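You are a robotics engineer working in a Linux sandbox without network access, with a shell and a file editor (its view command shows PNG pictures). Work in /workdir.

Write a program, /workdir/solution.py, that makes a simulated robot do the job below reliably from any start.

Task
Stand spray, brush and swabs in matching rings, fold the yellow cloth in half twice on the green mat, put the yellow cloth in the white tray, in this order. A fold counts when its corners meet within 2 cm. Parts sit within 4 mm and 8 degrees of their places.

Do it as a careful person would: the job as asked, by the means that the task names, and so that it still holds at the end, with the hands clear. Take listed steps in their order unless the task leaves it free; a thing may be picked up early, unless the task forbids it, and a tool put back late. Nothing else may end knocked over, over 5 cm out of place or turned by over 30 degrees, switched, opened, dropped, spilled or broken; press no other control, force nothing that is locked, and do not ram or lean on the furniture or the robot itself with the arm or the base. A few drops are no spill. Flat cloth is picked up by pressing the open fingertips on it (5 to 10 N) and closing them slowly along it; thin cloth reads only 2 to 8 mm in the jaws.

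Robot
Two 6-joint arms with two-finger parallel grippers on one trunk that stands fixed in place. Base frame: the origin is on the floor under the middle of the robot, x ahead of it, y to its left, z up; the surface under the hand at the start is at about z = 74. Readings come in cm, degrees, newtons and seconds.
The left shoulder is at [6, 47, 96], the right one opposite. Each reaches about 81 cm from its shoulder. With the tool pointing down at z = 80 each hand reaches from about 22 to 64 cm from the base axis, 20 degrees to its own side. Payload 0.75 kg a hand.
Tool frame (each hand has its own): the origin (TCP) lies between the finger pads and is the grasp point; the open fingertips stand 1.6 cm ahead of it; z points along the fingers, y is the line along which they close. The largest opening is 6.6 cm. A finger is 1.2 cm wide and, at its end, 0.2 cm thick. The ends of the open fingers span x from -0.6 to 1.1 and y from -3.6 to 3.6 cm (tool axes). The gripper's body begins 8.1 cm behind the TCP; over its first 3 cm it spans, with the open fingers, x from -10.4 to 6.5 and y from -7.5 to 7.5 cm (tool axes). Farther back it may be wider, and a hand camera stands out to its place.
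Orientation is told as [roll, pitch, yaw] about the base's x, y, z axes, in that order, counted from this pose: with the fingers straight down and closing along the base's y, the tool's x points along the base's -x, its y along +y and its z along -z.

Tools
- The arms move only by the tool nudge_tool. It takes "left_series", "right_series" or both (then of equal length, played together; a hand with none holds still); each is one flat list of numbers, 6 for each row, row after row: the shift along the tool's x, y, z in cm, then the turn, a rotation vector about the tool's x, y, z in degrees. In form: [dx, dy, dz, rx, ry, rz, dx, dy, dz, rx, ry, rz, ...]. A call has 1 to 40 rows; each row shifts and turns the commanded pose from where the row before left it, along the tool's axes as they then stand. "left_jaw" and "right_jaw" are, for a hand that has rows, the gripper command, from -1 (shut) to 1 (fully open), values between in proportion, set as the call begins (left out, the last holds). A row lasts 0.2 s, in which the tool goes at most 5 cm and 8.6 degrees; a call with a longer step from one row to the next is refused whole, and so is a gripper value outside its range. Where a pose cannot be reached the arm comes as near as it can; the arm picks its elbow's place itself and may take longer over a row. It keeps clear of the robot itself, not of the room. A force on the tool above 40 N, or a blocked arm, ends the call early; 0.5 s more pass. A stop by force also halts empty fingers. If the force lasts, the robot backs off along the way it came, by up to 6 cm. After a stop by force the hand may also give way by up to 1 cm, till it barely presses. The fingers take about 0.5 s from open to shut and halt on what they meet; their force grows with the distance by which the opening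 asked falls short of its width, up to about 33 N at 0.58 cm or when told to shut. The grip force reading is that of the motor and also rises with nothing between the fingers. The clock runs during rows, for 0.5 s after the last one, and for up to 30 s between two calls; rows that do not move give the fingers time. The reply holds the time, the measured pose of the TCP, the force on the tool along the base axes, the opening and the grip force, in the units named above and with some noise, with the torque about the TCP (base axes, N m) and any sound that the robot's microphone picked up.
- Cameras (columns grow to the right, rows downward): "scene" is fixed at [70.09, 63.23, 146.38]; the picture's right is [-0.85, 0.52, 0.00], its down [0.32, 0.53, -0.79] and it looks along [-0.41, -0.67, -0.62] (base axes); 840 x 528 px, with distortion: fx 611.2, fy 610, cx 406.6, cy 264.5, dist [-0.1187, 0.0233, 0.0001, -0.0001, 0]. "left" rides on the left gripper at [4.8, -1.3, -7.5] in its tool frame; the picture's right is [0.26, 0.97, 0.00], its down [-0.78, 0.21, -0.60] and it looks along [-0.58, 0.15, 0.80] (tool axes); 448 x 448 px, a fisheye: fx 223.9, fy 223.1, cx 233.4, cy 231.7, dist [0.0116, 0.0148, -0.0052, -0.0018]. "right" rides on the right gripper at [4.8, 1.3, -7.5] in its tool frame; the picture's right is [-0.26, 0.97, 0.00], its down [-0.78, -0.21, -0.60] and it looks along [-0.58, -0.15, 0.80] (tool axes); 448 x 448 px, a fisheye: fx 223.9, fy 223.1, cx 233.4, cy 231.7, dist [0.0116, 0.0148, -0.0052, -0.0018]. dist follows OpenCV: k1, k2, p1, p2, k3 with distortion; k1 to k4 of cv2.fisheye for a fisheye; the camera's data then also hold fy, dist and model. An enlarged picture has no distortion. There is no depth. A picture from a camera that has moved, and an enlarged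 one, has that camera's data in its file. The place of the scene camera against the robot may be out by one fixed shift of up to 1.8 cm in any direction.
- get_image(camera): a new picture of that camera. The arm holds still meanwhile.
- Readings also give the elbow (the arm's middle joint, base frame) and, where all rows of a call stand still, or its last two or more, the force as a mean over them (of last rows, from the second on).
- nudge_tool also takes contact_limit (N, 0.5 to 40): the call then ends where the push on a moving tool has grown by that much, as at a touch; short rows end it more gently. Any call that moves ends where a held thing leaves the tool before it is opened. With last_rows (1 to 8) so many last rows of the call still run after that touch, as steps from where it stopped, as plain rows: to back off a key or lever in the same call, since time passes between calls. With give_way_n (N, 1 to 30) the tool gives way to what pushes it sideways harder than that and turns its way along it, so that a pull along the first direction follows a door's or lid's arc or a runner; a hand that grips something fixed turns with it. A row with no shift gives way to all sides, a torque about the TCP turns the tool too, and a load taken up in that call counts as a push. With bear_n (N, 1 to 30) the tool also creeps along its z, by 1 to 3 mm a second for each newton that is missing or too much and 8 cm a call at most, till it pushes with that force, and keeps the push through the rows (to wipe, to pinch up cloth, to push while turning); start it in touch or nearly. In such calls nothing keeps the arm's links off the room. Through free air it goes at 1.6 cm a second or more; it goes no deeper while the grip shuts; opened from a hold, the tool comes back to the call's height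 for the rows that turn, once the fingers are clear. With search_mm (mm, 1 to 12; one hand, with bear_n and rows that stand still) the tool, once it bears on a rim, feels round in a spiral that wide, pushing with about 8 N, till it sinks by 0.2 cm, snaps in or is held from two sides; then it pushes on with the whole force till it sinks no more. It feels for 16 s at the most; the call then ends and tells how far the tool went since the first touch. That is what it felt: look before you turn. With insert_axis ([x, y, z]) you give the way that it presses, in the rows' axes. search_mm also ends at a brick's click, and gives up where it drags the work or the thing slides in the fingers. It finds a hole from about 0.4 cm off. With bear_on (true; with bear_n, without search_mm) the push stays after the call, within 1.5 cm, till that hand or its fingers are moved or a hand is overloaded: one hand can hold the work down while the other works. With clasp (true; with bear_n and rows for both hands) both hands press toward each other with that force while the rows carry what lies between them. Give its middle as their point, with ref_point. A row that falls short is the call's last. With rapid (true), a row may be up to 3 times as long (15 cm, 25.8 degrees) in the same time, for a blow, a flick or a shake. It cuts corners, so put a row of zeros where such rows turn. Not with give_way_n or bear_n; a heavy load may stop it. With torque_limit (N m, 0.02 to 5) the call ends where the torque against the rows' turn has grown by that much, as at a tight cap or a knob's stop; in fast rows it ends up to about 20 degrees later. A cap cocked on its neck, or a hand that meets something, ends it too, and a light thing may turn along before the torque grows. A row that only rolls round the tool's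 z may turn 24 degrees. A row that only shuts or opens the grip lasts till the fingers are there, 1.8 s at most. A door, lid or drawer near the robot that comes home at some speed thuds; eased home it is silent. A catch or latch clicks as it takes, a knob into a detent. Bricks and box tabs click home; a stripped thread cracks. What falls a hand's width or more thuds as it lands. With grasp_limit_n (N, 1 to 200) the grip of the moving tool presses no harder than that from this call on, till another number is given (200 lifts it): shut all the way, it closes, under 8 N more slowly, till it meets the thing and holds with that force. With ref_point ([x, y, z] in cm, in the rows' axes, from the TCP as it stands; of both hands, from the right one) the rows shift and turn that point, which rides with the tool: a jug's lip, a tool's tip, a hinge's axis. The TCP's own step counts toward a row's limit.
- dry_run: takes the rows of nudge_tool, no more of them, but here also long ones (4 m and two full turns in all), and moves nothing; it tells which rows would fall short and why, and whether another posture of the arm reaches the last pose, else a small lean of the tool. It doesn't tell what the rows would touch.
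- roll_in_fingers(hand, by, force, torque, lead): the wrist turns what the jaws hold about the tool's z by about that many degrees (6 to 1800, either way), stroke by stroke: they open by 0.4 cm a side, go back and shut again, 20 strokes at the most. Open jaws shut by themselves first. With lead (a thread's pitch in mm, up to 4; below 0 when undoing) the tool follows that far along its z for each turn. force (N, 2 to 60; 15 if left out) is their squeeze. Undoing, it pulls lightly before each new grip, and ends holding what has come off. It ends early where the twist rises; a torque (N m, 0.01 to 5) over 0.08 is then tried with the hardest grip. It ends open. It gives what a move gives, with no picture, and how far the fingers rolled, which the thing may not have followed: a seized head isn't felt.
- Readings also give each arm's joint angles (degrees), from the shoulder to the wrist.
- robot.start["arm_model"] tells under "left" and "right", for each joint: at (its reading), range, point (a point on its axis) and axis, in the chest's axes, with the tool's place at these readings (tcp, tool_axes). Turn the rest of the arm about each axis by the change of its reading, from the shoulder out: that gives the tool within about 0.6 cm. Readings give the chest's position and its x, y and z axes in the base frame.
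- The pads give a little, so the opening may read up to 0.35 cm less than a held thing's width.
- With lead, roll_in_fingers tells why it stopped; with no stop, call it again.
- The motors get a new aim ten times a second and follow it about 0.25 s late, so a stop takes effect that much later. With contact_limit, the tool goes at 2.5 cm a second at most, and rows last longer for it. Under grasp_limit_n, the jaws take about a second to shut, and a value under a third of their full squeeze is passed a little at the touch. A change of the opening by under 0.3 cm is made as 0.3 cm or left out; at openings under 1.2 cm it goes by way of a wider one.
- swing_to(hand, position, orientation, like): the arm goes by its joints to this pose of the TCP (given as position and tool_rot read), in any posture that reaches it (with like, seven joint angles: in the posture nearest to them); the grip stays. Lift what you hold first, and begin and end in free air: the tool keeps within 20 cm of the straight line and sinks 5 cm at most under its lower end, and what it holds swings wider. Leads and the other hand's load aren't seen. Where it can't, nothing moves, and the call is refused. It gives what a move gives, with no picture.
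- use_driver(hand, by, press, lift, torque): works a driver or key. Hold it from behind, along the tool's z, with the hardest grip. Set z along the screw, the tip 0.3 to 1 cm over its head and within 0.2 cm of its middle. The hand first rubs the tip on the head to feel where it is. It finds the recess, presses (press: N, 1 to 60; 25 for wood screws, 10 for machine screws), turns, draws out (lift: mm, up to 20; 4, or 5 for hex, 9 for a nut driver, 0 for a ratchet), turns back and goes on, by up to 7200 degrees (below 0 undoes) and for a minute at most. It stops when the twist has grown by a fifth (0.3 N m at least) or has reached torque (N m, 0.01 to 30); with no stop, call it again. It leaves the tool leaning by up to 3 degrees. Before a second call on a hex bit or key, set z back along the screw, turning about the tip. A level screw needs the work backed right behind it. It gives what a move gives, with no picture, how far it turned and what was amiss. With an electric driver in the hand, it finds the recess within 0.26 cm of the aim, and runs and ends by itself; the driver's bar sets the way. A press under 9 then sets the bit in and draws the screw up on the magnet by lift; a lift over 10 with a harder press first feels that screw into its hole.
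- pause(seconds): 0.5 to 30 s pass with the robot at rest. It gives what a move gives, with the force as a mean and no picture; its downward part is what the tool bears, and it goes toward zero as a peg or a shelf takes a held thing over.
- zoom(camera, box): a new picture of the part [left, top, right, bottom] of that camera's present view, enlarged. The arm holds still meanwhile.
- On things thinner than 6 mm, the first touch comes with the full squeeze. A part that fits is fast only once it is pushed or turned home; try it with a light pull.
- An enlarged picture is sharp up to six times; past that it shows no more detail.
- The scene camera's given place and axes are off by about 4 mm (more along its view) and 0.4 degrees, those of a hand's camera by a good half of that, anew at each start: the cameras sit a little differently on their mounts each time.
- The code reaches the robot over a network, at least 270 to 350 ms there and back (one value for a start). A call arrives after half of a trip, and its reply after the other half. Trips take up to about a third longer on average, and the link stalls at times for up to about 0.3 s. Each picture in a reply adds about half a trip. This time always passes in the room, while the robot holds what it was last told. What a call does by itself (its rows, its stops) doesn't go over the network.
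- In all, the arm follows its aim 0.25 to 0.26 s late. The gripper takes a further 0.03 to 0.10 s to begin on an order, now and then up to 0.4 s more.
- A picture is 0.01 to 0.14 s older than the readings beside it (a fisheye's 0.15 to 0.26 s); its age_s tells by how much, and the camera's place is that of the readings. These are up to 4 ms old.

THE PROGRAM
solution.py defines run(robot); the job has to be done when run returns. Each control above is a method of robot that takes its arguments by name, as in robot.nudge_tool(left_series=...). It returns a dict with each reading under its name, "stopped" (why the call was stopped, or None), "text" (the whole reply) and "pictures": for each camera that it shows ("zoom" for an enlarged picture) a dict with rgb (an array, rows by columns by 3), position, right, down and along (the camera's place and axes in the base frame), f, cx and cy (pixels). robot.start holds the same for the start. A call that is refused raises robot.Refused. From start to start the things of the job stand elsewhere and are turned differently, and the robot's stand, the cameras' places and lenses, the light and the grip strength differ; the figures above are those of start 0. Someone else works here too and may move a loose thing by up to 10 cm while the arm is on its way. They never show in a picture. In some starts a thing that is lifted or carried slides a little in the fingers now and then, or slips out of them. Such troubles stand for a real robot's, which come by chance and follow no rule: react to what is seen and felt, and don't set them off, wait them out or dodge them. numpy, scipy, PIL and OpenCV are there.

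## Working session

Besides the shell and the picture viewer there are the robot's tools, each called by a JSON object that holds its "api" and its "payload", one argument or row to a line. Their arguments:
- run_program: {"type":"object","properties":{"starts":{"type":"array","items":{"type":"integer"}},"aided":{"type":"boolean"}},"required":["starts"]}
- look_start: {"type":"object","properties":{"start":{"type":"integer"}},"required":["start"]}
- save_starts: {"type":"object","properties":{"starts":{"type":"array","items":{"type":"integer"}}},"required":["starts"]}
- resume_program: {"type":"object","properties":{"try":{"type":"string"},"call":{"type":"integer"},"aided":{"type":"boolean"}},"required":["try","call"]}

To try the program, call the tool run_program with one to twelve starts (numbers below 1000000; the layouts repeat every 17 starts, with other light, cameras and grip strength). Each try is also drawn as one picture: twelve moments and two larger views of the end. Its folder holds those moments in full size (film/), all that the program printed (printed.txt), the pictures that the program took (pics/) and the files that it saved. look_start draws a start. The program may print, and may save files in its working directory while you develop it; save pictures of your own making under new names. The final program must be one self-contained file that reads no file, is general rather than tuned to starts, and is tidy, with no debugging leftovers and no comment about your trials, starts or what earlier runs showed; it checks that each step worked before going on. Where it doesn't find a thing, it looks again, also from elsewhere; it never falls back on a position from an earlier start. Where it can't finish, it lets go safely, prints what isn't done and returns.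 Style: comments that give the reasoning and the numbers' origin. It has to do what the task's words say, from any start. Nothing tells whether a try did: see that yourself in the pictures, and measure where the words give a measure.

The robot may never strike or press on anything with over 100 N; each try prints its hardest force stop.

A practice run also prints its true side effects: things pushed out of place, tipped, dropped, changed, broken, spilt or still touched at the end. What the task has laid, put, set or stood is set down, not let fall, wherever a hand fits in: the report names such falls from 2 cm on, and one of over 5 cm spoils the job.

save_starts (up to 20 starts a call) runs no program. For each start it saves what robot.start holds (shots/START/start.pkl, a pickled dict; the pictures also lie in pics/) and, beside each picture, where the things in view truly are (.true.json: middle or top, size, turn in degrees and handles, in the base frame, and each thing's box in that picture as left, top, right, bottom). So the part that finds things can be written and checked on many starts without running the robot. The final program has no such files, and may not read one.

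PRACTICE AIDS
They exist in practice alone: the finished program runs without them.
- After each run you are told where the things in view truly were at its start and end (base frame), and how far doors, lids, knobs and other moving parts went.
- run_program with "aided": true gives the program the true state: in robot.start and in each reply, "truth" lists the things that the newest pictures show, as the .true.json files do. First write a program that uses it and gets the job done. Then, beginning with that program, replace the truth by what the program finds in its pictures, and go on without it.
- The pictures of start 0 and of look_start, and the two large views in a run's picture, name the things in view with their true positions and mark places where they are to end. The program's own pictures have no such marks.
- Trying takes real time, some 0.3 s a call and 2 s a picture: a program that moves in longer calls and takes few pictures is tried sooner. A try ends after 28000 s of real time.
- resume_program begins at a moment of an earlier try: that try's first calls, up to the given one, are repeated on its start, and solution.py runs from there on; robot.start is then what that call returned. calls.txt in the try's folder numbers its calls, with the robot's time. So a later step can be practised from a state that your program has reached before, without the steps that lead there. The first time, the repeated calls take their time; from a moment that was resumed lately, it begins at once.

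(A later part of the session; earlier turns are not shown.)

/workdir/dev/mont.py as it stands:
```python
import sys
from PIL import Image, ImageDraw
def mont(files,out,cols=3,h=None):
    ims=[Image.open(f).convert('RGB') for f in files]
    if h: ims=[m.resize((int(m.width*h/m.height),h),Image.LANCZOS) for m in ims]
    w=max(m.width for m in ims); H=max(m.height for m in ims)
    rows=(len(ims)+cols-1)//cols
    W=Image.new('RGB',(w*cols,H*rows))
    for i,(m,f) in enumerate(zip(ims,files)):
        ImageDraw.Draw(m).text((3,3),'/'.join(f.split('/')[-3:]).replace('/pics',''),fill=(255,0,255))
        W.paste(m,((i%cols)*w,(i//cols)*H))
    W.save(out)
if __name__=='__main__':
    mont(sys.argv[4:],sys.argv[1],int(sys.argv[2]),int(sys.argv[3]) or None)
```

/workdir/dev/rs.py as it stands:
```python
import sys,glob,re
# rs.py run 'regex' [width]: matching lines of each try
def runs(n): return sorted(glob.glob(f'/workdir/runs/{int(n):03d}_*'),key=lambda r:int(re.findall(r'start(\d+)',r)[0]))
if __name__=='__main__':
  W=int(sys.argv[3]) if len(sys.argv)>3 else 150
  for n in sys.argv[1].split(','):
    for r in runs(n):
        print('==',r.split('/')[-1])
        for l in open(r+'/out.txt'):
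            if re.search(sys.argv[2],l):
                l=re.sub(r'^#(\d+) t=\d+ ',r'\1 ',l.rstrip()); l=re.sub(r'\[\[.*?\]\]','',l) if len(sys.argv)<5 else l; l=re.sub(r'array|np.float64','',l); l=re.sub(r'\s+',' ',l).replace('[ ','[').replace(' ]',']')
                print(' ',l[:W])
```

{"api": "run_program", "payload": {
  "starts": [0,18,37,57,75,93,111,129,147,165,183,201],
  "aided": true
}}

```text
start 0: the program ran to its end; ended at 169 s after 99 calls; force stops 0; side effects: none; picture: runs/023_start0/film.png
truly, at the start (base frame, cm): screen spray middle [61.4, -45.0, 79.6], turned 40.0 degrees; dust brush middle [69.0, -16.5, 78.2], turned 88.0 degrees; swab tube middle [67.9, -31.0, 78.0], turned -88.0 degrees; yellow cloth middle [46.0, 7.0, 74.3], its own corners [[27.6, 22.0, 74.3], [31.1, -10.2, 74.3], [63.3, -7.4, 74.3], [59.8, 24.8, 74.3]], 100% lying open; green mat top [47.3, 8.0, 74.2], turned 90.0 degrees; white tray top [39.1, -25.0, 74.4], turned 90.0 degrees; battery cell middle [34.8, -43.0, 75.5], turned -90.0 degrees; battery cell middle [38.8, -43.0, 75.5], turned 90.0 degrees; white tray middle [41.8, -25.0, 75.7], turned -90.0 degrees; battery cell middle [42.8, -43.0, 75.5], turned 90.0 degrees; battery cell middle [46.8, -43.0, 75.5], turned -90.0 degrees; cell rest middle [44.8, -43.0, 74.5], turned -90.0 degrees; battery cell middle [50.8, -43.0, 75.5], turned -90.0 degrees; battery cell middle [54.8, -43.0, 75.5], turned 90.0 degrees; lower battery shell middle [44.8, -64.0, 74.6], turned -90.0 degrees
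truly, at the end (base frame, cm): screen spray middle [61.4, -45.0, 79.6], turned 40.0 degrees; dust brush middle [69.0, -16.5, 78.2], turned 88.0 degrees; swab tube middle [67.9, -31.0, 78.0], turned -88.0 degrees; yellow cloth middle [39.9, -22.2, 75.3], its own corners [[31.0, -14.2, 77.3], [35.1, -13.6, 77.3], [32.7, -32.7, 74.5], [32.5, -12.0, 75.2]], 34% lying open; green mat top [47.3, 8.0, 74.2], turned 90.0 degrees; white tray top [39.1, -25.0, 74.4], turned 90.0 degrees; white tray middle [41.8, -25.0, 75.7], turned -90.0 degrees; battery cell middle [34.8, -43.0, 75.5], turned -90.0 degrees; battery cell middle [38.8, -43.0, 75.5], turned 90.0 degrees; battery cell middle [42.8, -43.0, 75.5], turned 90.0 degrees; cell rest middle [44.8, -43.0, 74.5], turned -90.0 degrees; battery cell middle [46.8, -43.0, 75.5], turned -90.0 degrees; battery cell middle [50.8, -43.0, 75.5], turned -90.0 degrees; battery cell middle [54.8, -43.0, 75.5], turned 90.0 degrees; port board middle [48.8, 58.8, 75.6], turned -90.0 degrees; phone battery middle [48.7, 65.4, 75.7], turned -90.0 degrees

start 18: the program ran to its end; ended at 198 s after 110 calls; force stops 0; side effects: none; picture: runs/023_start18/film.png
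truly, at the start (base frame, cm): screen spray middle [67.2, -24.4, 79.6], turned -13.0 degrees; dust brush middle [61.3, -25.4, 78.2], turned -84.0 degrees; swab tube middle [62.6, -31.8, 78.0], turned 173.0 degrees; yellow cloth middle [46.0, 10.0, 74.3], its own corners [[29.6, 26.9, 74.3], [29.3, -5.4, 74.3], [61.6, -6.2, 74.3], [61.8, 26.1, 74.3]], 100% lying open; green mat top [47.3, 8.0, 74.2], turned 90.0 degrees; white tray top [39.1, -25.0, 74.4], turned 90.0 degrees; battery cell middle [42.8, -43.0, 75.5], turned 90.0 degrees; battery cell middle [46.8, -43.0, 75.5], turned -90.0 degrees; battery cell middle [38.8, -43.0, 75.5], turned 90.0 degrees; battery cell middle [50.8, -43.0, 75.5], turned -90.0 degrees; cell rest middle [44.8, -43.0, 74.5], turned -90.0 degrees; battery cell middle [34.8, -43.0, 75.5], turned -90.0 degrees; battery cell middle [54.8, -43.0, 75.5], turned 90.0 degrees; white tray middle [41.8, -25.0, 75.7], turned -90.0 degrees; lower battery shell middle [44.8, -64.0, 74.6], turned -90.0 degrees; upper battery shell middle [56.3, -64.0, 74.7], turned -90.0 degrees
truly, at the end (base frame, cm): screen spray middle [67.2, -24.4, 79.6], turned -13.0 degrees; dust brush middle [61.3, -25.4, 78.2], turned -84.0 degrees; swab tube middle [62.6, -31.8, 78.0], turned 173.0 degrees; yellow cloth middle [39.5, -22.2, 75.3], its own corners [[31.1, -13.5, 77.4], [33.3, -13.5, 77.5], [29.2, -26.7, 75.4], [32.6, -12.8, 77.1]], 33% lying open; green mat top [47.3, 8.0, 74.2], turned 90.0 degrees; white tray top [39.1, -25.0, 74.4], turned 90.0 degrees; white tray middle [41.8, -25.0, 75.7], turned -90.0 degrees; battery cell middle [34.8, -43.0, 75.5], turned -90.0 degrees; battery cell middle [38.8, -43.0, 75.5], turned 90.0 degrees; battery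 cell middle [42.8, -43.0, 75.5], turned 90.0 degrees; cell rest middle [44.8, -43.0, 74.5], turned -90.0 degrees; battery cell middle [46.8, -43.0, 75.5], turned -90.0 degrees; battery cell middle [50.8, -43.0, 75.5], turned -90.0 degrees; battery cell middle [54.8, -43.0, 75.5], turned 90.0 degrees; port board middle [48.8, 58.8, 75.6], turned -90.0 degrees; phone battery middle [48.7, 65.4, 75.7], turned -90.0 degrees

start 37: the program ran to its end; ended at 181 s after 101 calls; force stops 0; side effects: none; picture: runs/023_start37/film.png
truly, at the start (base frame, cm): screen spray middle [63.0, -22.0, 79.6], turned 85.0 degrees; dust brush middle [58.3, -20.8, 78.2], turned 3.0 degrees; swab tube middle [67.3, -28.1, 78.0], turned 127.0 degrees; yellow cloth middle [45.0, 7.6, 74.3], its own corners [[26.8, 22.7, 74.3], [30.0, -9.4, 74.3], [62.2, -6.9, 74.3], [58.9, 25.3, 74.3]], 100% lying open; green mat top [47.3, 8.0, 74.2], turned 90.0 degrees; white tray top [39.1, -25.0, 74.4], turned 90.0 degrees; white tray middle [41.8, -25.0, 75.7], turned -90.0 degrees; battery cell middle [42.8, -43.0, 75.5], turned 90.0 degrees; battery cell middle [38.8, -43.0, 75.5], turned 90.0 degrees; battery cell middle [46.8, -43.0, 75.5], turned -90.0 degrees; battery cell middle [34.8, -43.0, 75.5], turned -90.0 degrees; cell rest middle [44.8, -43.0, 74.5], turned -90.0 degrees; battery cell middle [50.8, -43.0, 75.5], turned -90.0 degrees; battery cell middle [54.8, -43.0, 75.5], turned 90.0 degrees
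truly, at the end (base frame, cm): screen spray middle [63.0, -22.0, 79.6], turned 85.0 degrees; dust brush middle [58.3, -20.8, 78.2], turned 3.0 degrees; swab tube middle [67.3, -28.1, 78.0], turned 127.0 degrees; yellow cloth middle [38.8, -23.0, 75.4], its own corners [[31.3, -13.0, 77.4], [38.8, -22.5, 74.8], [29.2, -30.2, 74.5], [32.2, -12.6, 77.1]], 32% lying open; green mat top [47.3, 8.0, 74.2], turned 90.0 degrees; white tray top [39.1, -25.0, 74.4], turned 90.0 degrees; white tray middle [41.8, -25.0, 75.7], turned -90.0 degrees; battery cell middle [34.8, -43.0, 75.5], turned -90.0 degrees; battery cell middle [38.8, -43.0, 75.5], turned 90.0 degrees; battery cell middle [42.8, -43.0, 75.5], turned 90.0 degrees; cell rest middle [44.8, -43.0, 74.5], turned -90.0 degrees; battery cell middle [46.8, -43.0, 75.5], turned -90.0 degrees; battery cell middle [50.8, -43.0, 75.5], turned -90.0 degrees; battery cell middle [54.8, -43.0, 75.5], turned 90.0 degrees; port board middle [48.8, 58.8, 75.6], turned -90.0 degrees; phone battery middle [48.7, 65.4, 75.7], turned -90.0 degrees

start 57: the program ran to its end; ended at 193 s after 111 calls; force stops 0; side effects: polish cloth is still touched; picture: runs/023_start57/film.png
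truly, at the start (base frame, cm): screen spray middle [61.7, -24.2, 79.6], turned 8.0 degrees; dust brush middle [62.6, -29.8, 78.2], turned 40.0 degrees; swab tube middle [70.8, -25.1, 78.0], turned -26.0 degrees; yellow cloth middle [49.1, 4.6, 74.3], its own corners [[30.7, 19.5, 74.3], [34.2, -12.6, 74.3], [66.4, -9.7, 74.3], [62.9, 22.4, 74.3]], 100% lying open; green mat top [47.3, 8.0, 74.2], turned 90.0 degrees; white tray top [39.1, -25.0, 74.4], turned 90.0 degrees; white tray middle [41.8, -25.0, 75.7], turned -90.0 degrees; battery cell middle [38.8, -43.0, 75.5], turned 90.0 degrees; battery cell middle [34.8, -43.0, 75.5], turned -90.0 degrees; battery cell middle [42.8, -43.0, 75.5], turned 90.0 degrees; battery cell middle [46.8, -43.0, 75.5], turned -90.0 degrees; cell rest middle [44.8, -43.0, 74.5], turned -90.0 degrees; battery cell middle [50.8, -43.0, 75.5], turned -90.0 degrees; battery cell middle [54.8, -43.0, 75.5], turned 90.0 degrees
truly, at the end (base frame, cm): screen spray middle [61.7, -24.2, 79.6], turned 8.0 degrees; dust brush middle [62.6, -29.8, 78.2], turned 40.0 degrees; swab tube middle [70.8, -25.1, 78.0], turned -26.0 degrees; yellow cloth middle [34.0, 32.4, 80.7], its own corners [[28.3, 23.7, 74.3], [27.4, 32.9, 95.4], [33.9, 32.7, 75.3], [30.1, 25.0, 74.3]], 21% lying open; green mat top [47.3, 8.0, 74.2], turned 90.0 degrees; white tray top [39.1, -25.0, 74.4], turned 90.0 degrees; port board middle [48.8, 58.8, 75.6], turned -90.0 degrees; phone battery middle [48.7, 65.4, 75.7], turned -90.0 degrees; module rest middle [53.3, 63.0, 74.7], turned -90.0 degrees; white tray middle [41.8, -25.0, 75.7], turned -90.0 degrees

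start 75: the program ran to its end; ended at 199 s after 110 calls; force stops 0; side effects: none; picture: runs/023_start75/film.png
truly, at the start (base frame, cm): screen spray middle [67.1, -28.9, 79.6], turned -89.0 degrees; dust brush middle [61.1, -39.8, 78.2], turned 88.0 degrees; swab tube middle [60.5, -25.8, 78.0], turned -92.0 degrees; yellow cloth middle [49.2, 7.8, 74.3], its own corners [[32.6, 24.6, 74.3], [32.7, -7.7, 74.3], [65.0, -8.3, 74.3], [64.9, 24.0, 74.3]], 100% lying open; green mat top [47.3, 8.0, 74.2], turned 90.0 degrees; white tray top [39.1, -25.0, 74.4], turned 90.0 degrees; battery cell middle [46.8, -43.0, 75.5], turned -90.0 degrees; battery cell middle [42.8, -43.0, 75.5], turned 90.0 degrees; battery cell middle [50.8, -43.0, 75.5], turned -90.0 degrees; battery cell middle [38.8, -43.0, 75.5], turned 90.0 degrees; cell rest middle [44.8, -43.0, 74.5], turned -90.0 degrees; battery cell middle [54.8, -43.0, 75.5], turned 90.0 degrees; battery cell middle [34.8, -43.0, 75.5], turned -90.0 degrees; white tray middle [41.8, -25.0, 75.7], turned -90.0 degrees; lower battery shell middle [44.8, -64.0, 74.6], turned -90.0 degrees; upper battery shell middle [56.3, -64.0, 74.7], turned -90.0 degrees
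truly, at the end (base frame, cm): screen spray middle [67.1, -28.9, 79.6], turned -89.0 degrees; dust brush middle [61.1, -39.8, 78.2], turned 88.0 degrees; swab tube middle [60.5, -25.8, 78.0], turned -92.0 degrees; yellow cloth middle [37.6, 17.6, 74.7], its own corners [[29.3, 24.9, 74.5], [32.7, 27.2, 74.8], [29.8, 25.0, 74.6], [30.6, 26.1, 74.3]], 28% lying open; green mat top [47.3, 8.0, 74.2], turned 90.0 degrees; white tray top [39.1, -25.0, 74.4], turned 90.0 degrees; white tray middle [41.8, -25.0, 75.7], turned -90.0 degrees; port board middle [48.8, 58.8, 75.6], turned -90.0 degrees; phone battery middle [48.7, 65.4, 75.7], turned -90.0 degrees; module rest middle [53.3, 63.0, 74.7], turned -90.0 degrees

start 93: the program ran to its end; ended at 172 s after 100 calls; force stops 0; side effects: none; picture: runs/023_start93/film.png
truly, at the start (base frame, cm): screen spray middle [59.1, -27.2, 79.6], turned 175.0 degrees; dust brush middle [71.4, -20.6, 78.2], turned 16.0 degrees; swab tube middle [63.7, -17.4, 78.0], turned 33.0 degrees; yellow cloth middle [46.0, 5.9, 74.3], its own corners [[28.0, 21.3, 74.3], [30.7, -10.9, 74.3], [62.9, -8.9, 74.3], [60.3, 23.3, 74.3]], 100% lying open; green mat top [47.3, 8.0, 74.2], turned 90.0 degrees; white tray top [39.1, -25.0, 74.4], turned 90.0 degrees; white tray middle [41.8, -25.0, 75.7], turned -90.0 degrees; battery cell middle [34.8, -43.0, 75.5], turned -90.0 degrees; battery cell middle [38.8, -43.0, 75.5], turned 90.0 degrees; battery cell middle [42.8, -43.0, 75.5], turned 90.0 degrees; battery cell middle [46.8, -43.0, 75.5], turned -90.0 degrees; cell rest middle [44.8, -43.0, 74.5], turned -90.0 degrees; battery cell middle [50.8, -43.0, 75.5], turned -90.0 degrees; battery cell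 middle [54.8, -43.0, 75.5], turned 90.0 degrees; lower battery shell middle [44.8, -64.0, 74.6], turned -90.0 degrees
truly, at the end (base frame, cm): screen spray middle [59.1, -27.2, 79.6], turned 175.0 degrees; dust brush middle [71.4, -20.6, 78.2], turned 16.0 degrees; swab tube middle [63.7, -17.4, 78.0], turned 33.0 degrees; yellow cloth middle [38.4, -24.0, 75.0], its own corners [[30.0, -15.2, 76.2], [31.4, -15.6, 76.2], [29.2, -31.4, 76.6], [31.3, -15.1, 76.3]], 30% lying open; green mat top [47.3, 8.0, 74.2], turned 90.0 degrees; white tray top [39.1, -25.0, 74.4], turned 90.0 degrees; white tray middle [41.8, -25.0, 75.7], turned -90.0 degrees; battery cell middle [34.8, -43.0, 75.5], turned -90.0 degrees; battery cell middle [38.8, -43.0, 75.5], turned 90.0 degrees; battery cell middle [42.8, -43.0, 75.5], turned 90.0 degrees; cell rest middle [44.8, -43.0, 74.5], turned -90.0 degrees; battery cell middle [46.8, -43.0, 75.5], turned -90.0 degrees; battery cell middle [50.8, -43.0, 75.5], turned -90.0 degrees; battery cell middle [54.8, -43.0, 75.5], turned 90.0 degrees; port board middle [48.8, 58.8, 75.6], turned -90.0 degrees; loudspeaker middle [54.7, 58.8, 75.7], turned -90.0 degrees

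start 111: the program ran to its end; ended at 167 s after 102 calls; force stops 0; side effects: none; picture: runs/023_start111/film.png
truly, at the start (base frame, cm): screen spray middle [60.0, -22.8, 79.6], turned 149.0 degrees; dust brush middle [60.8, -35.2, 78.2], turned -93.0 degrees; swab tube middle [68.4, -33.7, 78.0], turned -13.0 degrees; yellow cloth middle [45.0, 10.9, 74.3], its own corners [[26.7, 25.9, 74.3], [30.1, -6.2, 74.3], [62.2, -3.5, 74.3], [58.8, 28.7, 74.3]], 100% lying open; green mat top [47.3, 8.0, 74.2], turned 90.0 degrees; white tray top [39.1, -25.0, 74.4], turned 90.0 degrees; battery cell middle [34.8, -43.0, 75.5], turned -90.0 degrees; battery cell middle [38.8, -43.0, 75.5], turned 90.0 degrees; white tray middle [41.8, -25.0, 75.7], turned -90.0 degrees; battery cell middle [42.8, -43.0, 75.5], turned 90.0 degrees; battery cell middle [46.8, -43.0, 75.5], turned -90.0 degrees; cell rest middle [44.8, -43.0, 74.5], turned -90.0 degrees; battery cell middle [50.8, -43.0, 75.5], turned -90.0 degrees; battery cell middle [54.8, -43.0, 75.5], turned 90.0 degrees; lower battery shell middle [44.8, -64.0, 74.6], turned -90.0 degrees
truly, at the end (base frame, cm): screen spray middle [60.0, -22.8, 79.6], turned 149.0 degrees; dust brush middle [60.8, -35.2, 78.2], turned -93.0 degrees; swab tube middle [68.4, -33.7, 78.0], turned -13.0 degrees; yellow cloth middle [39.3, -21.2, 75.4], its own corners [[29.8, -13.4, 76.7], [35.4, -11.7, 78.4], [31.2, -32.4, 74.5], [31.6, -10.9, 74.4]], 34% lying open; green mat top [47.3, 8.0, 74.2], turned 90.0 degrees; white tray top [39.1, -25.0, 74.4], turned 90.0 degrees; white tray middle [41.8, -25.0, 75.7], turned -90.0 degrees; battery cell middle [34.8, -43.0, 75.5], turned -90.0 degrees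; battery cell middle [38.8, -43.0, 75.5], turned 90.0 degrees; battery cell middle [42.8, -43.0, 75.5], turned 90.0 degrees; cell rest middle [44.8, -43.0, 74.5], turned -90.0 degrees; battery cell middle [46.8, -43.0, 75.5], turned -90.0 degrees; battery cell middle [50.8, -43.0, 75.5], turned -90.0 degrees; battery cell middle [54.8, -43.0, 75.5], turned 90.0 degrees; port board middle [48.8, 58.8, 75.6], turned -90.0 degrees; phone battery middle [48.7, 65.4, 75.7], turned -90.0 degrees

start 129: the program ran to its end; ended at 191 s after 112 calls; force stops 0; side effects: none; picture: runs/023_start129/film.png
truly, at the start (base frame, cm): screen spray middle [68.1, -14.7, 79.6], turned 152.0 degrees; dust brush middle [72.3, -28.3, 78.2], turned -13.0 degrees; swab tube middle [62.2, -30.9, 78.0], turned -96.0 degrees; yellow cloth middle [45.4, 7.4, 74.3], its own corners [[27.6, 23.0, 74.3], [29.9, -9.2, 74.3], [62.2, -7.6, 74.3], [59.8, 24.7, 74.3]], 100% lying open; green mat top [47.3, 8.0, 74.2], turned 90.0 degrees; white tray top [39.1, -25.0, 74.4], turned 90.0 degrees; battery cell middle [46.8, -43.0, 75.5], turned -90.0 degrees; battery cell middle [42.8, -43.0, 75.5], turned 90.0 degrees; battery cell middle [50.8, -43.0, 75.5], turned -90.0 degrees; battery cell middle [38.8, -43.0, 75.5], turned 90.0 degrees; cell rest middle [44.8, -43.0, 74.5], turned -90.0 degrees; battery cell middle [54.8, -43.0, 75.5], turned 90.0 degrees; battery cell middle [34.8, -43.0, 75.5], turned -90.0 degrees; white tray middle [41.8, -25.0, 75.7], turned -90.0 degrees; lower battery shell middle [44.8, -64.0, 74.6], turned -90.0 degrees; upper battery shell middle [56.3, -64.0, 74.7], turned -90.0 degrees
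truly, at the end (base frame, cm): screen spray middle [68.1, -14.7, 79.6], turned 152.0 degrees; dust brush middle [72.3, -28.3, 78.2], turned -13.0 degrees; swab tube middle [62.2, -30.9, 78.0], turned -96.0 degrees; yellow cloth middle [36.9, 17.2, 75.0], its own corners [[29.2, 25.3, 74.5], [31.3, 17.5, 77.9], [30.8, 18.0, 77.4], [30.0, 25.3, 74.3]], 25% lying open; green mat top [47.3, 8.0, 74.2], turned 90.0 degrees; white tray top [39.1, -25.0, 74.4], turned 90.0 degrees; white tray middle [41.8, -25.0, 75.7], turned -90.0 degrees; port board middle [48.8, 58.8, 75.6], turned -90.0 degrees; phone battery middle [48.7, 65.4, 75.7], turned -90.0 degrees; module rest middle [53.3, 63.0, 74.7], turned -90.0 degrees; link strip middle [59.3, 63.4, 75.6], turned -90.0 degrees

start 147: the program ran to its end; ended at 214 s after 120 calls; force stops 2, the hardest at 40 N; side effects: none; picture: runs/023_start147/film.png
truly, at the start (base frame, cm): screen spray middle [59.4, -21.9, 79.6], turned -11.0 degrees; dust brush middle [61.1, -36.8, 78.2], turned 155.0 degrees; swab tube middle [58.9, -27.8, 78.0], turned -26.0 degrees; yellow cloth middle [45.3, 7.2, 74.3], its own corners [[26.5, 21.6, 74.3], [31.0, -10.4, 74.3], [63.0, -6.6, 74.3], [58.5, 25.4, 74.3]], 100% lying open; green mat top [47.3, 8.0, 74.2], turned 90.0 degrees; white tray top [39.1, -25.0, 74.4], turned 90.0 degrees; battery cell middle [38.8, -43.0, 75.5], turned 90.0 degrees; battery cell middle [42.8, -43.0, 75.5], turned 90.0 degrees; battery cell middle [34.8, -43.0, 75.5], turned -90.0 degrees; battery cell middle [46.8, -43.0, 75.5], turned -90.0 degrees; white tray middle [41.8, -25.0, 75.7], turned -90.0 degrees; cell rest middle [44.8, -43.0, 74.5], turned -90.0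 degrees; battery cell middle [50.8, -43.0, 75.5], turned -90.0 degrees; battery cell middle [54.8, -43.0, 75.5], turned 90.0 degrees; lower battery shell middle [44.8, -64.0, 74.6], turned -90.0 degrees; upper battery shell middle [56.3, -64.0, 74.7], turned -90.0 degrees
truly, at the end (base frame, cm): screen spray middle [59.4, -21.9, 79.6], turned -11.0 degrees; dust brush middle [61.1, -36.8, 78.2], turned 155.0 degrees; swab tube middle [58.9, -27.8, 78.0], turned -26.0 degrees; yellow cloth middle [37.5, 18.2, 74.8], its own corners [[29.1, 25.8, 74.5], [36.2, 26.0, 74.3], [32.8, 26.5, 75.9], [29.8, 25.7, 74.3]], 28% lying open; green mat top [47.3, 8.0, 74.2], turned 90.0 degrees; white tray top [39.1, -25.0, 74.4], turned 90.0 degrees; port board middle [48.8, 58.8, 75.6], turned -90.0 degrees; white tray middle [41.8, -25.0, 75.7], turned -90.0 degrees; loudspeaker middle [54.7, 58.8, 75.7], turned -90.0 degrees; phone battery middle [48.7, 65.4, 75.7], turned -90.0 degrees; module rest middle [53.3, 63.0, 74.7], turned -90.0 degrees; link strip middle [59.3, 63.4, 75.6], turned -90.0 degrees

start 165: the program ran to its end; ended at 247 s after 139 calls; force stops 0; side effects: none; picture: runs/023_start165/film.png
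truly, at the start (base frame, cm): screen spray middle [67.5, -30.7, 79.6], turned 66.0 degrees; dust brush middle [62.2, -31.6, 78.2], turned 88.0 degrees; swab tube middle [62.9, -17.7, 78.0], turned 175.0 degrees; yellow cloth middle [49.0, 7.6, 74.3], its own corners [[30.0, 21.7, 74.3], [34.9, -10.2, 74.3], [66.9, -6.0, 74.3], [62.0, 26.0, 74.3]], 100% lying open; green mat top [47.3, 8.0, 74.2], turned 90.0 degrees; white tray top [39.1, -25.0, 74.4], turned 90.0 degrees; white tray middle [41.8, -25.0, 75.7], turned -90.0 degrees; battery cell middle [34.8, -43.0, 75.5], turned -90.0 degrees; battery cell middle [38.8, -43.0, 75.5], turned 90.0 degrees; battery cell middle [42.8, -43.0, 75.5], turned 90.0 degrees; battery cell middle [46.8, -43.0, 75.5], turned -90.0 degrees; cell rest middle [44.8, -43.0, 74.5], turned -90.0 degrees; battery cell middle [50.8, -43.0, 75.5], turned -90.0 degrees; battery cell middle [54.8, -43.0, 75.5], turned 90.0 degrees; lower battery shell middle [44.8, -64.0, 74.6], turned -90.0 degrees
truly, at the end (base frame, cm): screen spray middle [67.5, -30.7, 79.6], turned 66.0 degrees; dust brush middle [62.2, -31.6, 78.2], turned 88.0 degrees; swab tube middle [62.9, -17.7, 78.0], turned 175.0 degrees; yellow cloth middle [39.0, -20.4, 75.6], its own corners [[29.3, -13.8, 76.6], [35.6, -11.5, 80.0], [34.9, -31.0, 74.5], [30.0, -11.1, 74.4]], 33% lying open; green mat top [47.3, 8.0, 74.2], turned 90.0 degrees; white tray top [39.1, -25.0, 74.4], turned 90.0 degrees; white tray middle [41.8, -25.0, 75.7], turned -90.0 degrees; battery cell middle [34.8, -43.0, 75.5], turned -90.0 degrees; battery cell middle [38.8, -43.0, 75.5], turned 90.0 degrees; battery cell middle [42.8, -43.0, 75.5], turned 90.0 degrees; cell rest middle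 [44.8, -43.0, 74.5], turned -90.0 degrees; battery cell middle [46.8, -43.0, 75.5], turned -90.0 degrees; battery cell middle [50.8, -43.0, 75.5], turned -90.0 degrees; battery cell middle [54.8, -43.0, 75.5], turned 90.0 degrees; port board middle [48.8, 58.8, 75.6], turned -90.0 degrees; phone battery middle [48.7, 65.4, 75.7], turned -90.0 degrees

start 183: the program ran to its end; ended at 175 s after 101 calls; force stops 0; side effects: none; picture: runs/023_start183/film.png
truly, at the start (base frame, cm): screen spray middle [66.5, -18.6, 79.6], turned 165.0 degrees; dust brush middle [65.7, -30.4, 78.2], turned -76.0 degrees; swab tube middle [60.9, -41.2, 78.0], turned 7.0 degrees; yellow cloth middle [45.7, 5.7, 74.3], its own corners [[27.6, 21.0, 74.3], [30.5, -11.2, 74.3], [62.7, -9.0, 74.3], [59.8, 23.2, 74.3]], 100% lying open; green mat top [47.3, 8.0, 74.2], turned 90.0 degrees; white tray top [39.1, -25.0, 74.4], turned 90.0 degrees; battery cell middle [42.8, -43.0, 75.5], turned 90.0 degrees; battery cell middle [46.8, -43.0, 75.5], turned -90.0 degrees; battery cell middle [38.8, -43.0, 75.5], turned 90.0 degrees; battery cell middle [50.8, -43.0, 75.5], turned -90.0 degrees; cell rest middle [44.8, -43.0, 74.5], turned -90.0 degrees; battery cell middle [34.8, -43.0, 75.5], turned -90.0 degrees; battery cell middle [54.8, -43.0, 75.5], turned 90.0 degrees; white tray middle [41.8, -25.0, 75.7], turned -90.0 degrees; lower battery shell middle [44.8, -64.0, 74.6], turned -90.0 degrees; upper battery shell middle [56.3, -64.0, 74.7], turned -90.0 degrees
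truly, at the end (base frame, cm): screen spray middle [66.5, -18.6, 79.6], turned 165.0 degrees; dust brush middle [65.7, -30.4, 78.2], turned -76.0 degrees; swab tube middle [60.9, -41.2, 78.0], turned 7.0 degrees; yellow cloth middle [38.4, -24.4, 74.9], its own corners [[30.2, -15.9, 74.6], [30.8, -16.3, 74.9], [32.5, -17.8, 75.0], [32.1, -15.3, 74.5]], 26% lying open; green mat top [47.3, 8.0, 74.2], turned 90.0 degrees; white tray top [39.1, -25.0, 74.4], turned 90.0 degrees; white tray middle [41.8, -25.0, 75.7], turned -90.0 degrees; battery cell middle [34.8, -43.0, 75.5], turned -90.0 degrees; battery cell middle [38.8, -43.0, 75.5], turned 90.0 degrees; battery cell middle [42.8, -43.0, 75.5], turned 90.0 degrees; cell rest middle [44.8, -43.0, 74.5], turned -90.0 degrees; battery cell middle [46.8, -43.0, 75.5], turned -90.0 degrees; battery cell middle [50.8, -43.0, 75.5], turned -90.0 degrees; battery cell middle [54.8, -43.0, 75.5], turned 90.0 degrees; port board middle [48.8, 58.8, 75.6], turned -90.0 degrees; phone battery middle [48.7, 65.4, 75.7], turned -90.0 degrees

start 201: the program ran to its end; ended at 203 s after 112 calls; force stops 0; side effects: polish cloth is still touched; picture: runs/023_start201/film.png
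truly, at the start (base frame, cm): screen spray middle [63.2, -22.2, 79.6], turned 116.0 degrees; dust brush middle [67.5, -30.3, 78.2], turned -115.0 degrees; swab tube middle [58.8, -28.6, 78.0], turned 77.0 degrees; yellow cloth middle [46.5, 6.3, 74.3], its own corners [[28.2, 21.4, 74.3], [31.5, -10.8, 74.3], [63.7, -8.2, 74.3], [60.4, 24.0, 74.3]], 100% lying open; green mat top [47.3, 8.0, 74.2], turned 90.0 degrees; white tray top [39.1, -25.0, 74.4], turned 90.0 degrees; battery cell middle [38.8, -43.0, 75.5], turned 90.0 degrees; battery cell middle [34.8, -43.0, 75.5], turned -90.0 degrees; white tray middle [41.8, -25.0, 75.7], turned -90.0 degrees; battery cell middle [42.8, -43.0, 75.5], turned 90.0 degrees; battery cell middle [46.8, -43.0, 75.5], turned -90.0 degrees; cell rest middle [44.8, -43.0, 74.5], turned -90.0 degrees; battery cell middle [50.8, -43.0, 75.5], turned -90.0 degrees; battery cell middle [54.8, -43.0, 75.5], turned 90.0 degrees; lower battery shell middle [44.8, -64.0, 74.6], turned -90.0 degrees; upper battery shell middle [56.3, -64.0, 74.7], turned -90.0 degrees
truly, at the end (base frame, cm): screen spray middle [63.2, -22.2, 79.6], turned 116.0 degrees; dust brush middle [67.5, -30.3, 78.2], turned -115.0 degrees; swab tube middle [58.8, -28.6, 78.0], turned 77.0 degrees; yellow cloth middle [33.3, 28.5, 80.4], its own corners [[29.1, 25.4, 74.5], [28.5, 39.4, 95.4], [23.0, 36.6, 74.5], [30.7, 26.2, 74.3]], 30% lying open; green mat top [47.3, 8.0, 74.2], turned 90.0 degrees; white tray top [39.1, -25.0, 74.4], turned 90.0 degrees; white tray middle [41.8, -25.0, 75.7], turned -90.0 degrees; port board middle [48.8, 58.8, 75.6], turned -90.0 degrees; loudspeaker middle [54.7, 58.8, 75.7], turned -90.0 degrees; phone battery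 middle [48.7, 65.4, 75.7], turned -90.0 degrees; module rest middle [53.3, 63.0, 74.7], turned -90.0 degrees; link strip middle [59.3, 63.4, 75.6], turned -90.0 degrees
```

```bash
cd /workdir; python3 dev/rs.py 023 ' V |FOLD|TRAY|TROUBLE|NIP|down2|moved|cerr' 190 | sed -E 's/ c \[[^]]*\]//; s/ c0 \[[^]]*\]//' | cut -c1-200
```

```text
== 023_start0
  0 V {'mode': 'slow', 'force': 8, 'e': 8.0, 'H': 6, 'roll': 45, 'd': 2.4, 'carry': 'drag'}
  8 cerr 
  18 NIP left 0 [0.32] 0.32 0.29 aim err -0.63 ASYM 0.43 span 28.9
  28 NIP right 0 [1.5] 0.27 0.27 aim err -0.53 ASYM 1.18 span 28.9
  43 FOLD1 top 75.6 3-0 [0.6 0.3 -0.2] 2-1 [-2.2 0.4 -0.1] 0-1 [-1. 32.4 0.1] max 32.7
  63 down2 top 79.4 3-0 [1.8 2.2 -0.1] 2-1 [-9.9 -16.8 -5.5] 0-1 [-5.2 3.4 -4.9] max 23.3
  63 moved [[0. 0. 0.]
  71 FOLD2 top 77.1 3-0 [1.9 2.1 -0.1] 2-1 [-8.3 -20.3 -1.8] 0-1 [-3.6 -0.1 -1.1] max 23.3
  99 TRAY top 77.9 3-0 [1.5 2.2 -2.1] 2-1 [-2.4 -19.1 -2.8] 0-1 [-4.1 -0.6 0.] max 20.7
== 023_start18
  0 V {'mode': 'slow', 'force': 8, 'e': 8.0, 'H': 10, 'roll': 45, 'd': 2.4, 'carry': 'drag'}
  8 cerr 
  18 NIP left 0 [0.28] 0.28 0.26 aim err 0.21 ASYM -0.29 span 28.6
  28 NIP right 0 [0.28] 0.28 0.28 aim err 0.01 ASYM 0.12 span 28.9
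  43 FOLD1 top 75.6 3-0 [0.4 -0.9 -0.2] 2-1 [0.2 -0.9 -0.1] 0-1 [-0.4 32.3 0.1] max 33.2
  74 down2 top 77.0 3-0 [1.5 0.6 -0.2] 2-1 [-5.4 -17.5 -0.6] 0-1 [-1.4 0.2 -0.3] max 19.1
  74 moved [[-0.1 0. 0.]
  82 FOLD2 top 76.8 3-0 [1.6 0.3 -0.2] 2-1 [-5.9 -17.6 -0.6] 0-1 [-1.9 0.2 -0.2] max 18.9
  110 TRAY top 78.8 3-0 [1.5 0.7 -0.3] 2-1 [-4.1 -13.2 -2.1] 0-1 [-2.2 0. -0.1] max 14.4
== 023_start37
  0 V {'mode': 'slow', 'force': 8, 'e': 8.0, 'H': 6, 'roll': 45, 'd': 3.2, 'carry': 'drag'}
  8 cerr 
  18 NIP left 0 [2.46] 0.54 0.24 aim err -0.36 ASYM 0.12 span 28.7
  28 NIP right 0 [2.13] 0.27 0.27 aim err 0.15 ASYM -0.08 span 29.0
  43 FOLD1 top 75.6 3-0 [0.4 -0.9 -0.2] 2-1 [0.5 -0.9 -0.1] 0-1 [-0.3 32.3 0.1] max 33.2
  65 down2 top 79.0 3-0 [0.9 0.2 -0.2] 2-1 [-8.3 -7.4 -0.3] 0-1 [-6.6 10.4 -0.1] max 18.2
  65 moved [[-0.1 -0.2 0.]
  73 FOLD2 top 78.9 3-0 [1. 0.2 -0.2] 2-1 [-9. -7.2 -0.5] 0-1 [-7.2 10.6 -0.3] max 18.2
  101 TRAY top 77.7 3-0 [0.9 0.4 -0.3] 2-1 [-9.6 -7.7 -0.3] 0-1 [-7.5 9.5 2.6] max 18.0
== 023_start57
  0 V {'mode': 'slow', 'force': 8, 'e': 8.0, 'H': 10, 'roll': 45, 'd': 3.2, 'carry': 'drag'}
  8 cerr 
  18 NIP left 0 [0.26] 0.22 0.22 aim err -0.31 ASYM 0.09 span 28.3
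  28 NIP right 0 [0.26] 0.22 0.24 aim err -0.09 ASYM 1.35 span 29.2
  43 FOLD1 top 76.0 3-0 [0.6 0.4 -0.2] 2-1 [-2. 0.7 -0.1] 0-1 [-1.5 32.3 0.1] max 32.7
  65 down2 top 77.5 3-0 [1.4 1.8 -0.2] 2-1 [-2.5 0.6 -2.7] 0-1 [-2.4 3.7 -2.7] max 6.3
  65 moved [[0. 0. 0.]
  73 FOLD2 top 92.9 3-0 [1.4 1.7 -0.2] 2-1 [3.9 0.6 -15.8] 0-1 [-4. 5.2 -17.2] max 18.9
  111 TROUBLE Traceback (most recent call last):
== 023_start75
  0 V {'mode': 'slow', 'force': 8, 'e': 8.0, 'H': 6, 'roll': 0, 'd': 2.4, 'carry': 'drag'}
  8 cerr 
  18 NIP left 0 [0.26] 0.21 0.21 aim err -0.08 ASYM 0.17 span 28.4
  28 NIP right 0 [0.26] 0.21 0.21 aim err 0.01 ASYM 1.23 span 29.2
  43 FOLD1 top 76.1 3-0 [0.8 0.2 -0.2] 2-1 [-2.5 0.5 -0.1] 0-1 [-0.9 32.3 0.1] max 32.5
  64 down2 top 78.9 3-0 [1.3 1.2 -0.2] 2-1 [-2.9 0.7 1.3] 0-1 [-4.2 5.5 -1.6] max 7.5
  64 moved [[0. 0. 0.]
  72 FOLD2 top 77.5 3-0 [1.3 1.2 -0.2] 2-1 [-2.9 -2.2 -0.2] 0-1 [-3.4 -2.3 -0.3] max 4.1
  110 TROUBLE Traceback (most recent call last):
== 023_start93
  0 V {'mode': 'slow', 'force': 8, 'e': 8.0, 'H': 10, 'roll': 0, 'd': 2.4, 'carry': 'drag'}
  8 cerr 
  18 NIP left 0 [0.28] 0.22 0.22 aim err 0.10 ASYM -0.18 span 28.5
  28 NIP right 0 [0.25] 0.25 0.25 aim err 0.05 ASYM 0.01 span 28.9
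  43 FOLD1 top 75.4 3-0 [0.4 -1. -0.2] 2-1 [0.2 -0.5 -0.1] 0-1 [0.1 32.3 0.1] max 32.8
  64 down2 top 77.8 3-0 [1.2 0.2 -0.2] 2-1 [-8.7 -11.1 -0.3] 0-1 [-5.8 7.2 -0.1] max 18.9
  64 moved [[0. 0.1 0.]
  72 FOLD2 top 77.8 3-0 [1.2 0.2 -0.2] 2-1 [-8.9 -11.3 -0.3] 0-1 [-6. 7. -0.1] max 18.9
  100 TRAY top 78.0 3-0 [1.3 0.1 0.1] 2-1 [-2.2 -15.8 0.4] 0-1 [-1.4 0.4 0.] max 16.4
== 023_start111
  0 V {'mode': 'slow', 'force': 8, 'e': 8.0, 'H': 6, 'roll': 0, 'd': 3.2, 'carry': 'drag'}
  8 cerr 
  18 NIP left 0 [1.36] 0.27 0.27 aim err -0.47 ASYM 0.36 span 28.6
  28 NIP right 0 [1.53] 0.43 0.22 aim err -0.36 ASYM 1.01 span 28.3
  43 FOLD1 top 75.6 3-0 [0.5 0.3 -0.3] 2-1 [-2.1 0.3 -0.1] 0-1 [-1.2 32.3 0.2] max 32.6
  65 down2 top 77.6 3-0 [2.1 2.6 0.] 2-1 [-10.3 -14. -3.6] 0-1 [-6.4 6.3 -3.2] max 23.7
  65 moved [[0. 0. -0.1]
  73 FOLD2 top 77.5 3-0 [2.1 2.6 0.] 2-1 [-8.9 -21.4 -3.] 0-1 [-4.9 -1.1 -2.6] max 23.7
  102 TRAY top 78.4 3-0 [1.8 2.5 -2.3] 2-1 [-4.2 -20.7 -3.9] 0-1 [-5.6 -1.7 -1.7] max 21.5
== 023_start129
  0 V {'mode': 'slow', 'force': 8, 'e': 8.0, 'H': 10, 'roll': 0, 'd': 3.2, 'carry': 'drag'}
  8 cerr 
  18 NIP left 0 [0.27] 0.23 0.23 aim err 0.29 ASYM -0.06 span 28.7
  28 NIP right 0 [0.26] 0.26 0.25 aim err 0.06 ASYM -0.05 span 29.1
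  43 FOLD1 top 75.5 3-0 [0.4 -0.9 -0.2] 2-1 [0.2 -0.8 -0.1] 0-1 [0.3 32.4 0.1] max 33.2
  65 down2 top 78.1 3-0 [0.7 0. -0.2] 2-1 [-0.9 0.7 -0.3] 0-1 [-5. 8.6 -3.] max 10.4
  65 moved [[0. 0. 0.]
  73 FOLD2 top 78.2 3-0 [0.8 0. -0.2] 2-1 [-0.5 0.7 -0.4] 0-1 [-2.3 7.4 -2.6] max 8.2
  112 TROUBLE Traceback (most recent call last):
== 023_start147
  0 V {'mode': 'slow', 'force': 8, 'e': 8.0, 'H': 6, 'roll': 45, 'd': 2.4, 'carry': 'drag'}
  8 cerr 
  18 NIP left 0 [0.26] 0.23 0.23 aim err -0.13 ASYM -0.11 span 28.5
  28 NIP right 0 [0.34] 0.34 0.29 aim err -0.23 ASYM 0.09 span 29.0
  43 FOLD1 top 75.5 3-0 [0.2 -0.7 -0.2] 2-1 [0.2 -0.8 -0.1] 0-1 [0.6 32.3 0.1] max 33.1
  63 down2 top 78.8 3-0 [0.7 -0.2 -0.2] 2-1 [-3.1 0.4 2.] 0-1 [-7.4 -0.1 0.2] max 7.4
  63 moved [[-0.1 0.1 0.]
  71 FOLD2 top 77.0 3-0 [0.7 -0.1 -0.2] 2-1 [-3.4 0.5 1.6] 0-1 [-7.1 -0.2 0.2] max 7.1
  120 TROUBLE Traceback (most recent call last):
== 023_start165
  0 V {'mode': 'slow', 'force': 8, 'e': 8.0, 'H': 10, 'roll': 45, 'd': 2.4, 'carry': 'drag'}
  8 cerr 
  18 NIP left 0 [0.27] 0.23 0.23 aim err -0.40 ASYM 0.24 span 28.4
  30 NIP right 0 [0.0, 0.0] 0.0 0.0 aim err 1.10 ASYM -1.26 span 31.2
  49 NIP right 1 [0.0] 0.0 0.0 aim err 0.13 ASYM -0.12 span 30.2
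  67 NIP right 2 [0.25] 0.25 0.25 aim err -0.54 ASYM 1.85 span 28.4
  82 FOLD1 top 76.0 3-0 [1.2 1.4 -0.1] 2-1 [-2.5 1.8 -0.2] 0-1 [-1.4 32.4 0.] max 33.8
  103 down2 top 77.9 3-0 [1.9 2.9 -0.1] 2-1 [-13.5 -14.7 -2.1] 0-1 [-6.8 4.3 -2.1] max 23.5
  103 moved [[0. 0. 0.]
  111 FOLD2 top 77.9 3-0 [1.9 2.8 -0.1] 2-1 [-12.9 -20.4 -2.7] 0-1 [-6.2 -1.3 -2.6] max 24.3
  139 TRAY top 80.0 3-0 [0.7 2.7 -2.2] 2-1 [-0.7 -19.5 -5.5] 0-1 [-6.3 -2.3 -3.4] max 20.5
== 023_start183
  0 V {'mode': 'slow', 'force': 8, 'e': 8.0, 'H': 6, 'roll': 45, 'd': 3.2, 'carry': 'drag'}
  8 cerr 
  18 NIP left 0 [0.28] 0.28 0.25 aim err 0.07 ASYM -0.26 span 28.5
  28 NIP right 0 [0.59] 0.59 0.22 aim err -0.21 ASYM 0.37 span 28.7
  43 FOLD1 top 75.7 3-0 [0.4 -0.9 -0.2] 2-1 [1. -0.9 0.] 0-1 [-0.8 32.3 0.2] max 33.2
  64 down2 top 77.5 3-0 [1.6 0.6 -0.1] 2-1 [1. -2. -0.1] 0-1 [-1.9 0. -0.5] max 3.5
  64 moved [[-0.1 -0.1 -0.1]
  72 FOLD2 top 77.3 3-0 [1.6 0.6 -0.1] 2-1 [1.2 -2.1 0.1] 0-1 [-1.3 -0.3 -0.3] max 3.1
  101 TRAY top 77.8 3-0 [1.9 0.6 -0.1] 2-1 [1.7 -1.5 0.1] 0-1 [-0.6 0.4 -0.3] max 3.0
== 023_start201
  0 V {'mode': 'slow', 'force': 8, 'e': 8.0, 'H': 10, 'roll': 45, 'd': 3.2, 'carry': 'drag'}
  8 cerr 
  18 NIP left 0 [0.44] 0.44 0.21 aim err -0.00 ASYM 0.06 span 28.6
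  28 NIP right 0 [0.9] 0.9 0.21 aim err -0.01 ASYM 0.76 span 28.2
  43 FOLD1 top 75.9 3-0 [0.7 0.4 -0.2] 2-1 [-2.3 0.5 -0.1] 0-1 [-0.8 32.3 0.1] max 32.7
  65 down2 top 77.4 3-0 [1.2 1.3 -0.2] 2-1 [-9. -12.6 -2.1] 0-1 [-3.9 5.4 -1.6] max 20.3
  65 moved [[0. 0. 0.]
  73 FOLD2 top 94.0 3-0 [1.2 0.8 -0.2] 2-1 [-7.7 -0.3 -19.5] 0-1 [-3. -0.7 -19.4] max 21.0
  112 TROUBLE Traceback (most recent call last):
```

```bash
cd /workdir; ls runs/023_start18 | head -40; python3 dev/mont.py /tmp/m.png 4 330 $(for s in 18 93 147 183; do ls runs/023_start$s/dbg_*pinch.png | head -1; ls runs/023_start$s/dbg_*up2.png runs/023_start$s/dbg_*down2.png runs/023_start$s/dbg_*FOLD2_right.png; done)
```

```text
calls.txt
dbg_008_map.png
dbg_031_up1.png
dbg_041_map.png
dbg_043_FOLD1_right.png
dbg_066_pinch.png
dbg_069_up2.png
dbg_073_down2.png
dbg_080_map.png
dbg_082_FOLD2_right.png
dbg_099_pinch.png
dbg_102_overT.png
dbg_110_TRAY_right.png
film
film.png
keep_018_nip_left.pkl
keep_028_nip_right.pkl
keep_043_FOLD1_right.pkl
keep_082_FOLD2_right.pkl
keep_110_TRAY_right.pkl
log.pkl
out.txt
pics
printed.txt
solution.py
```

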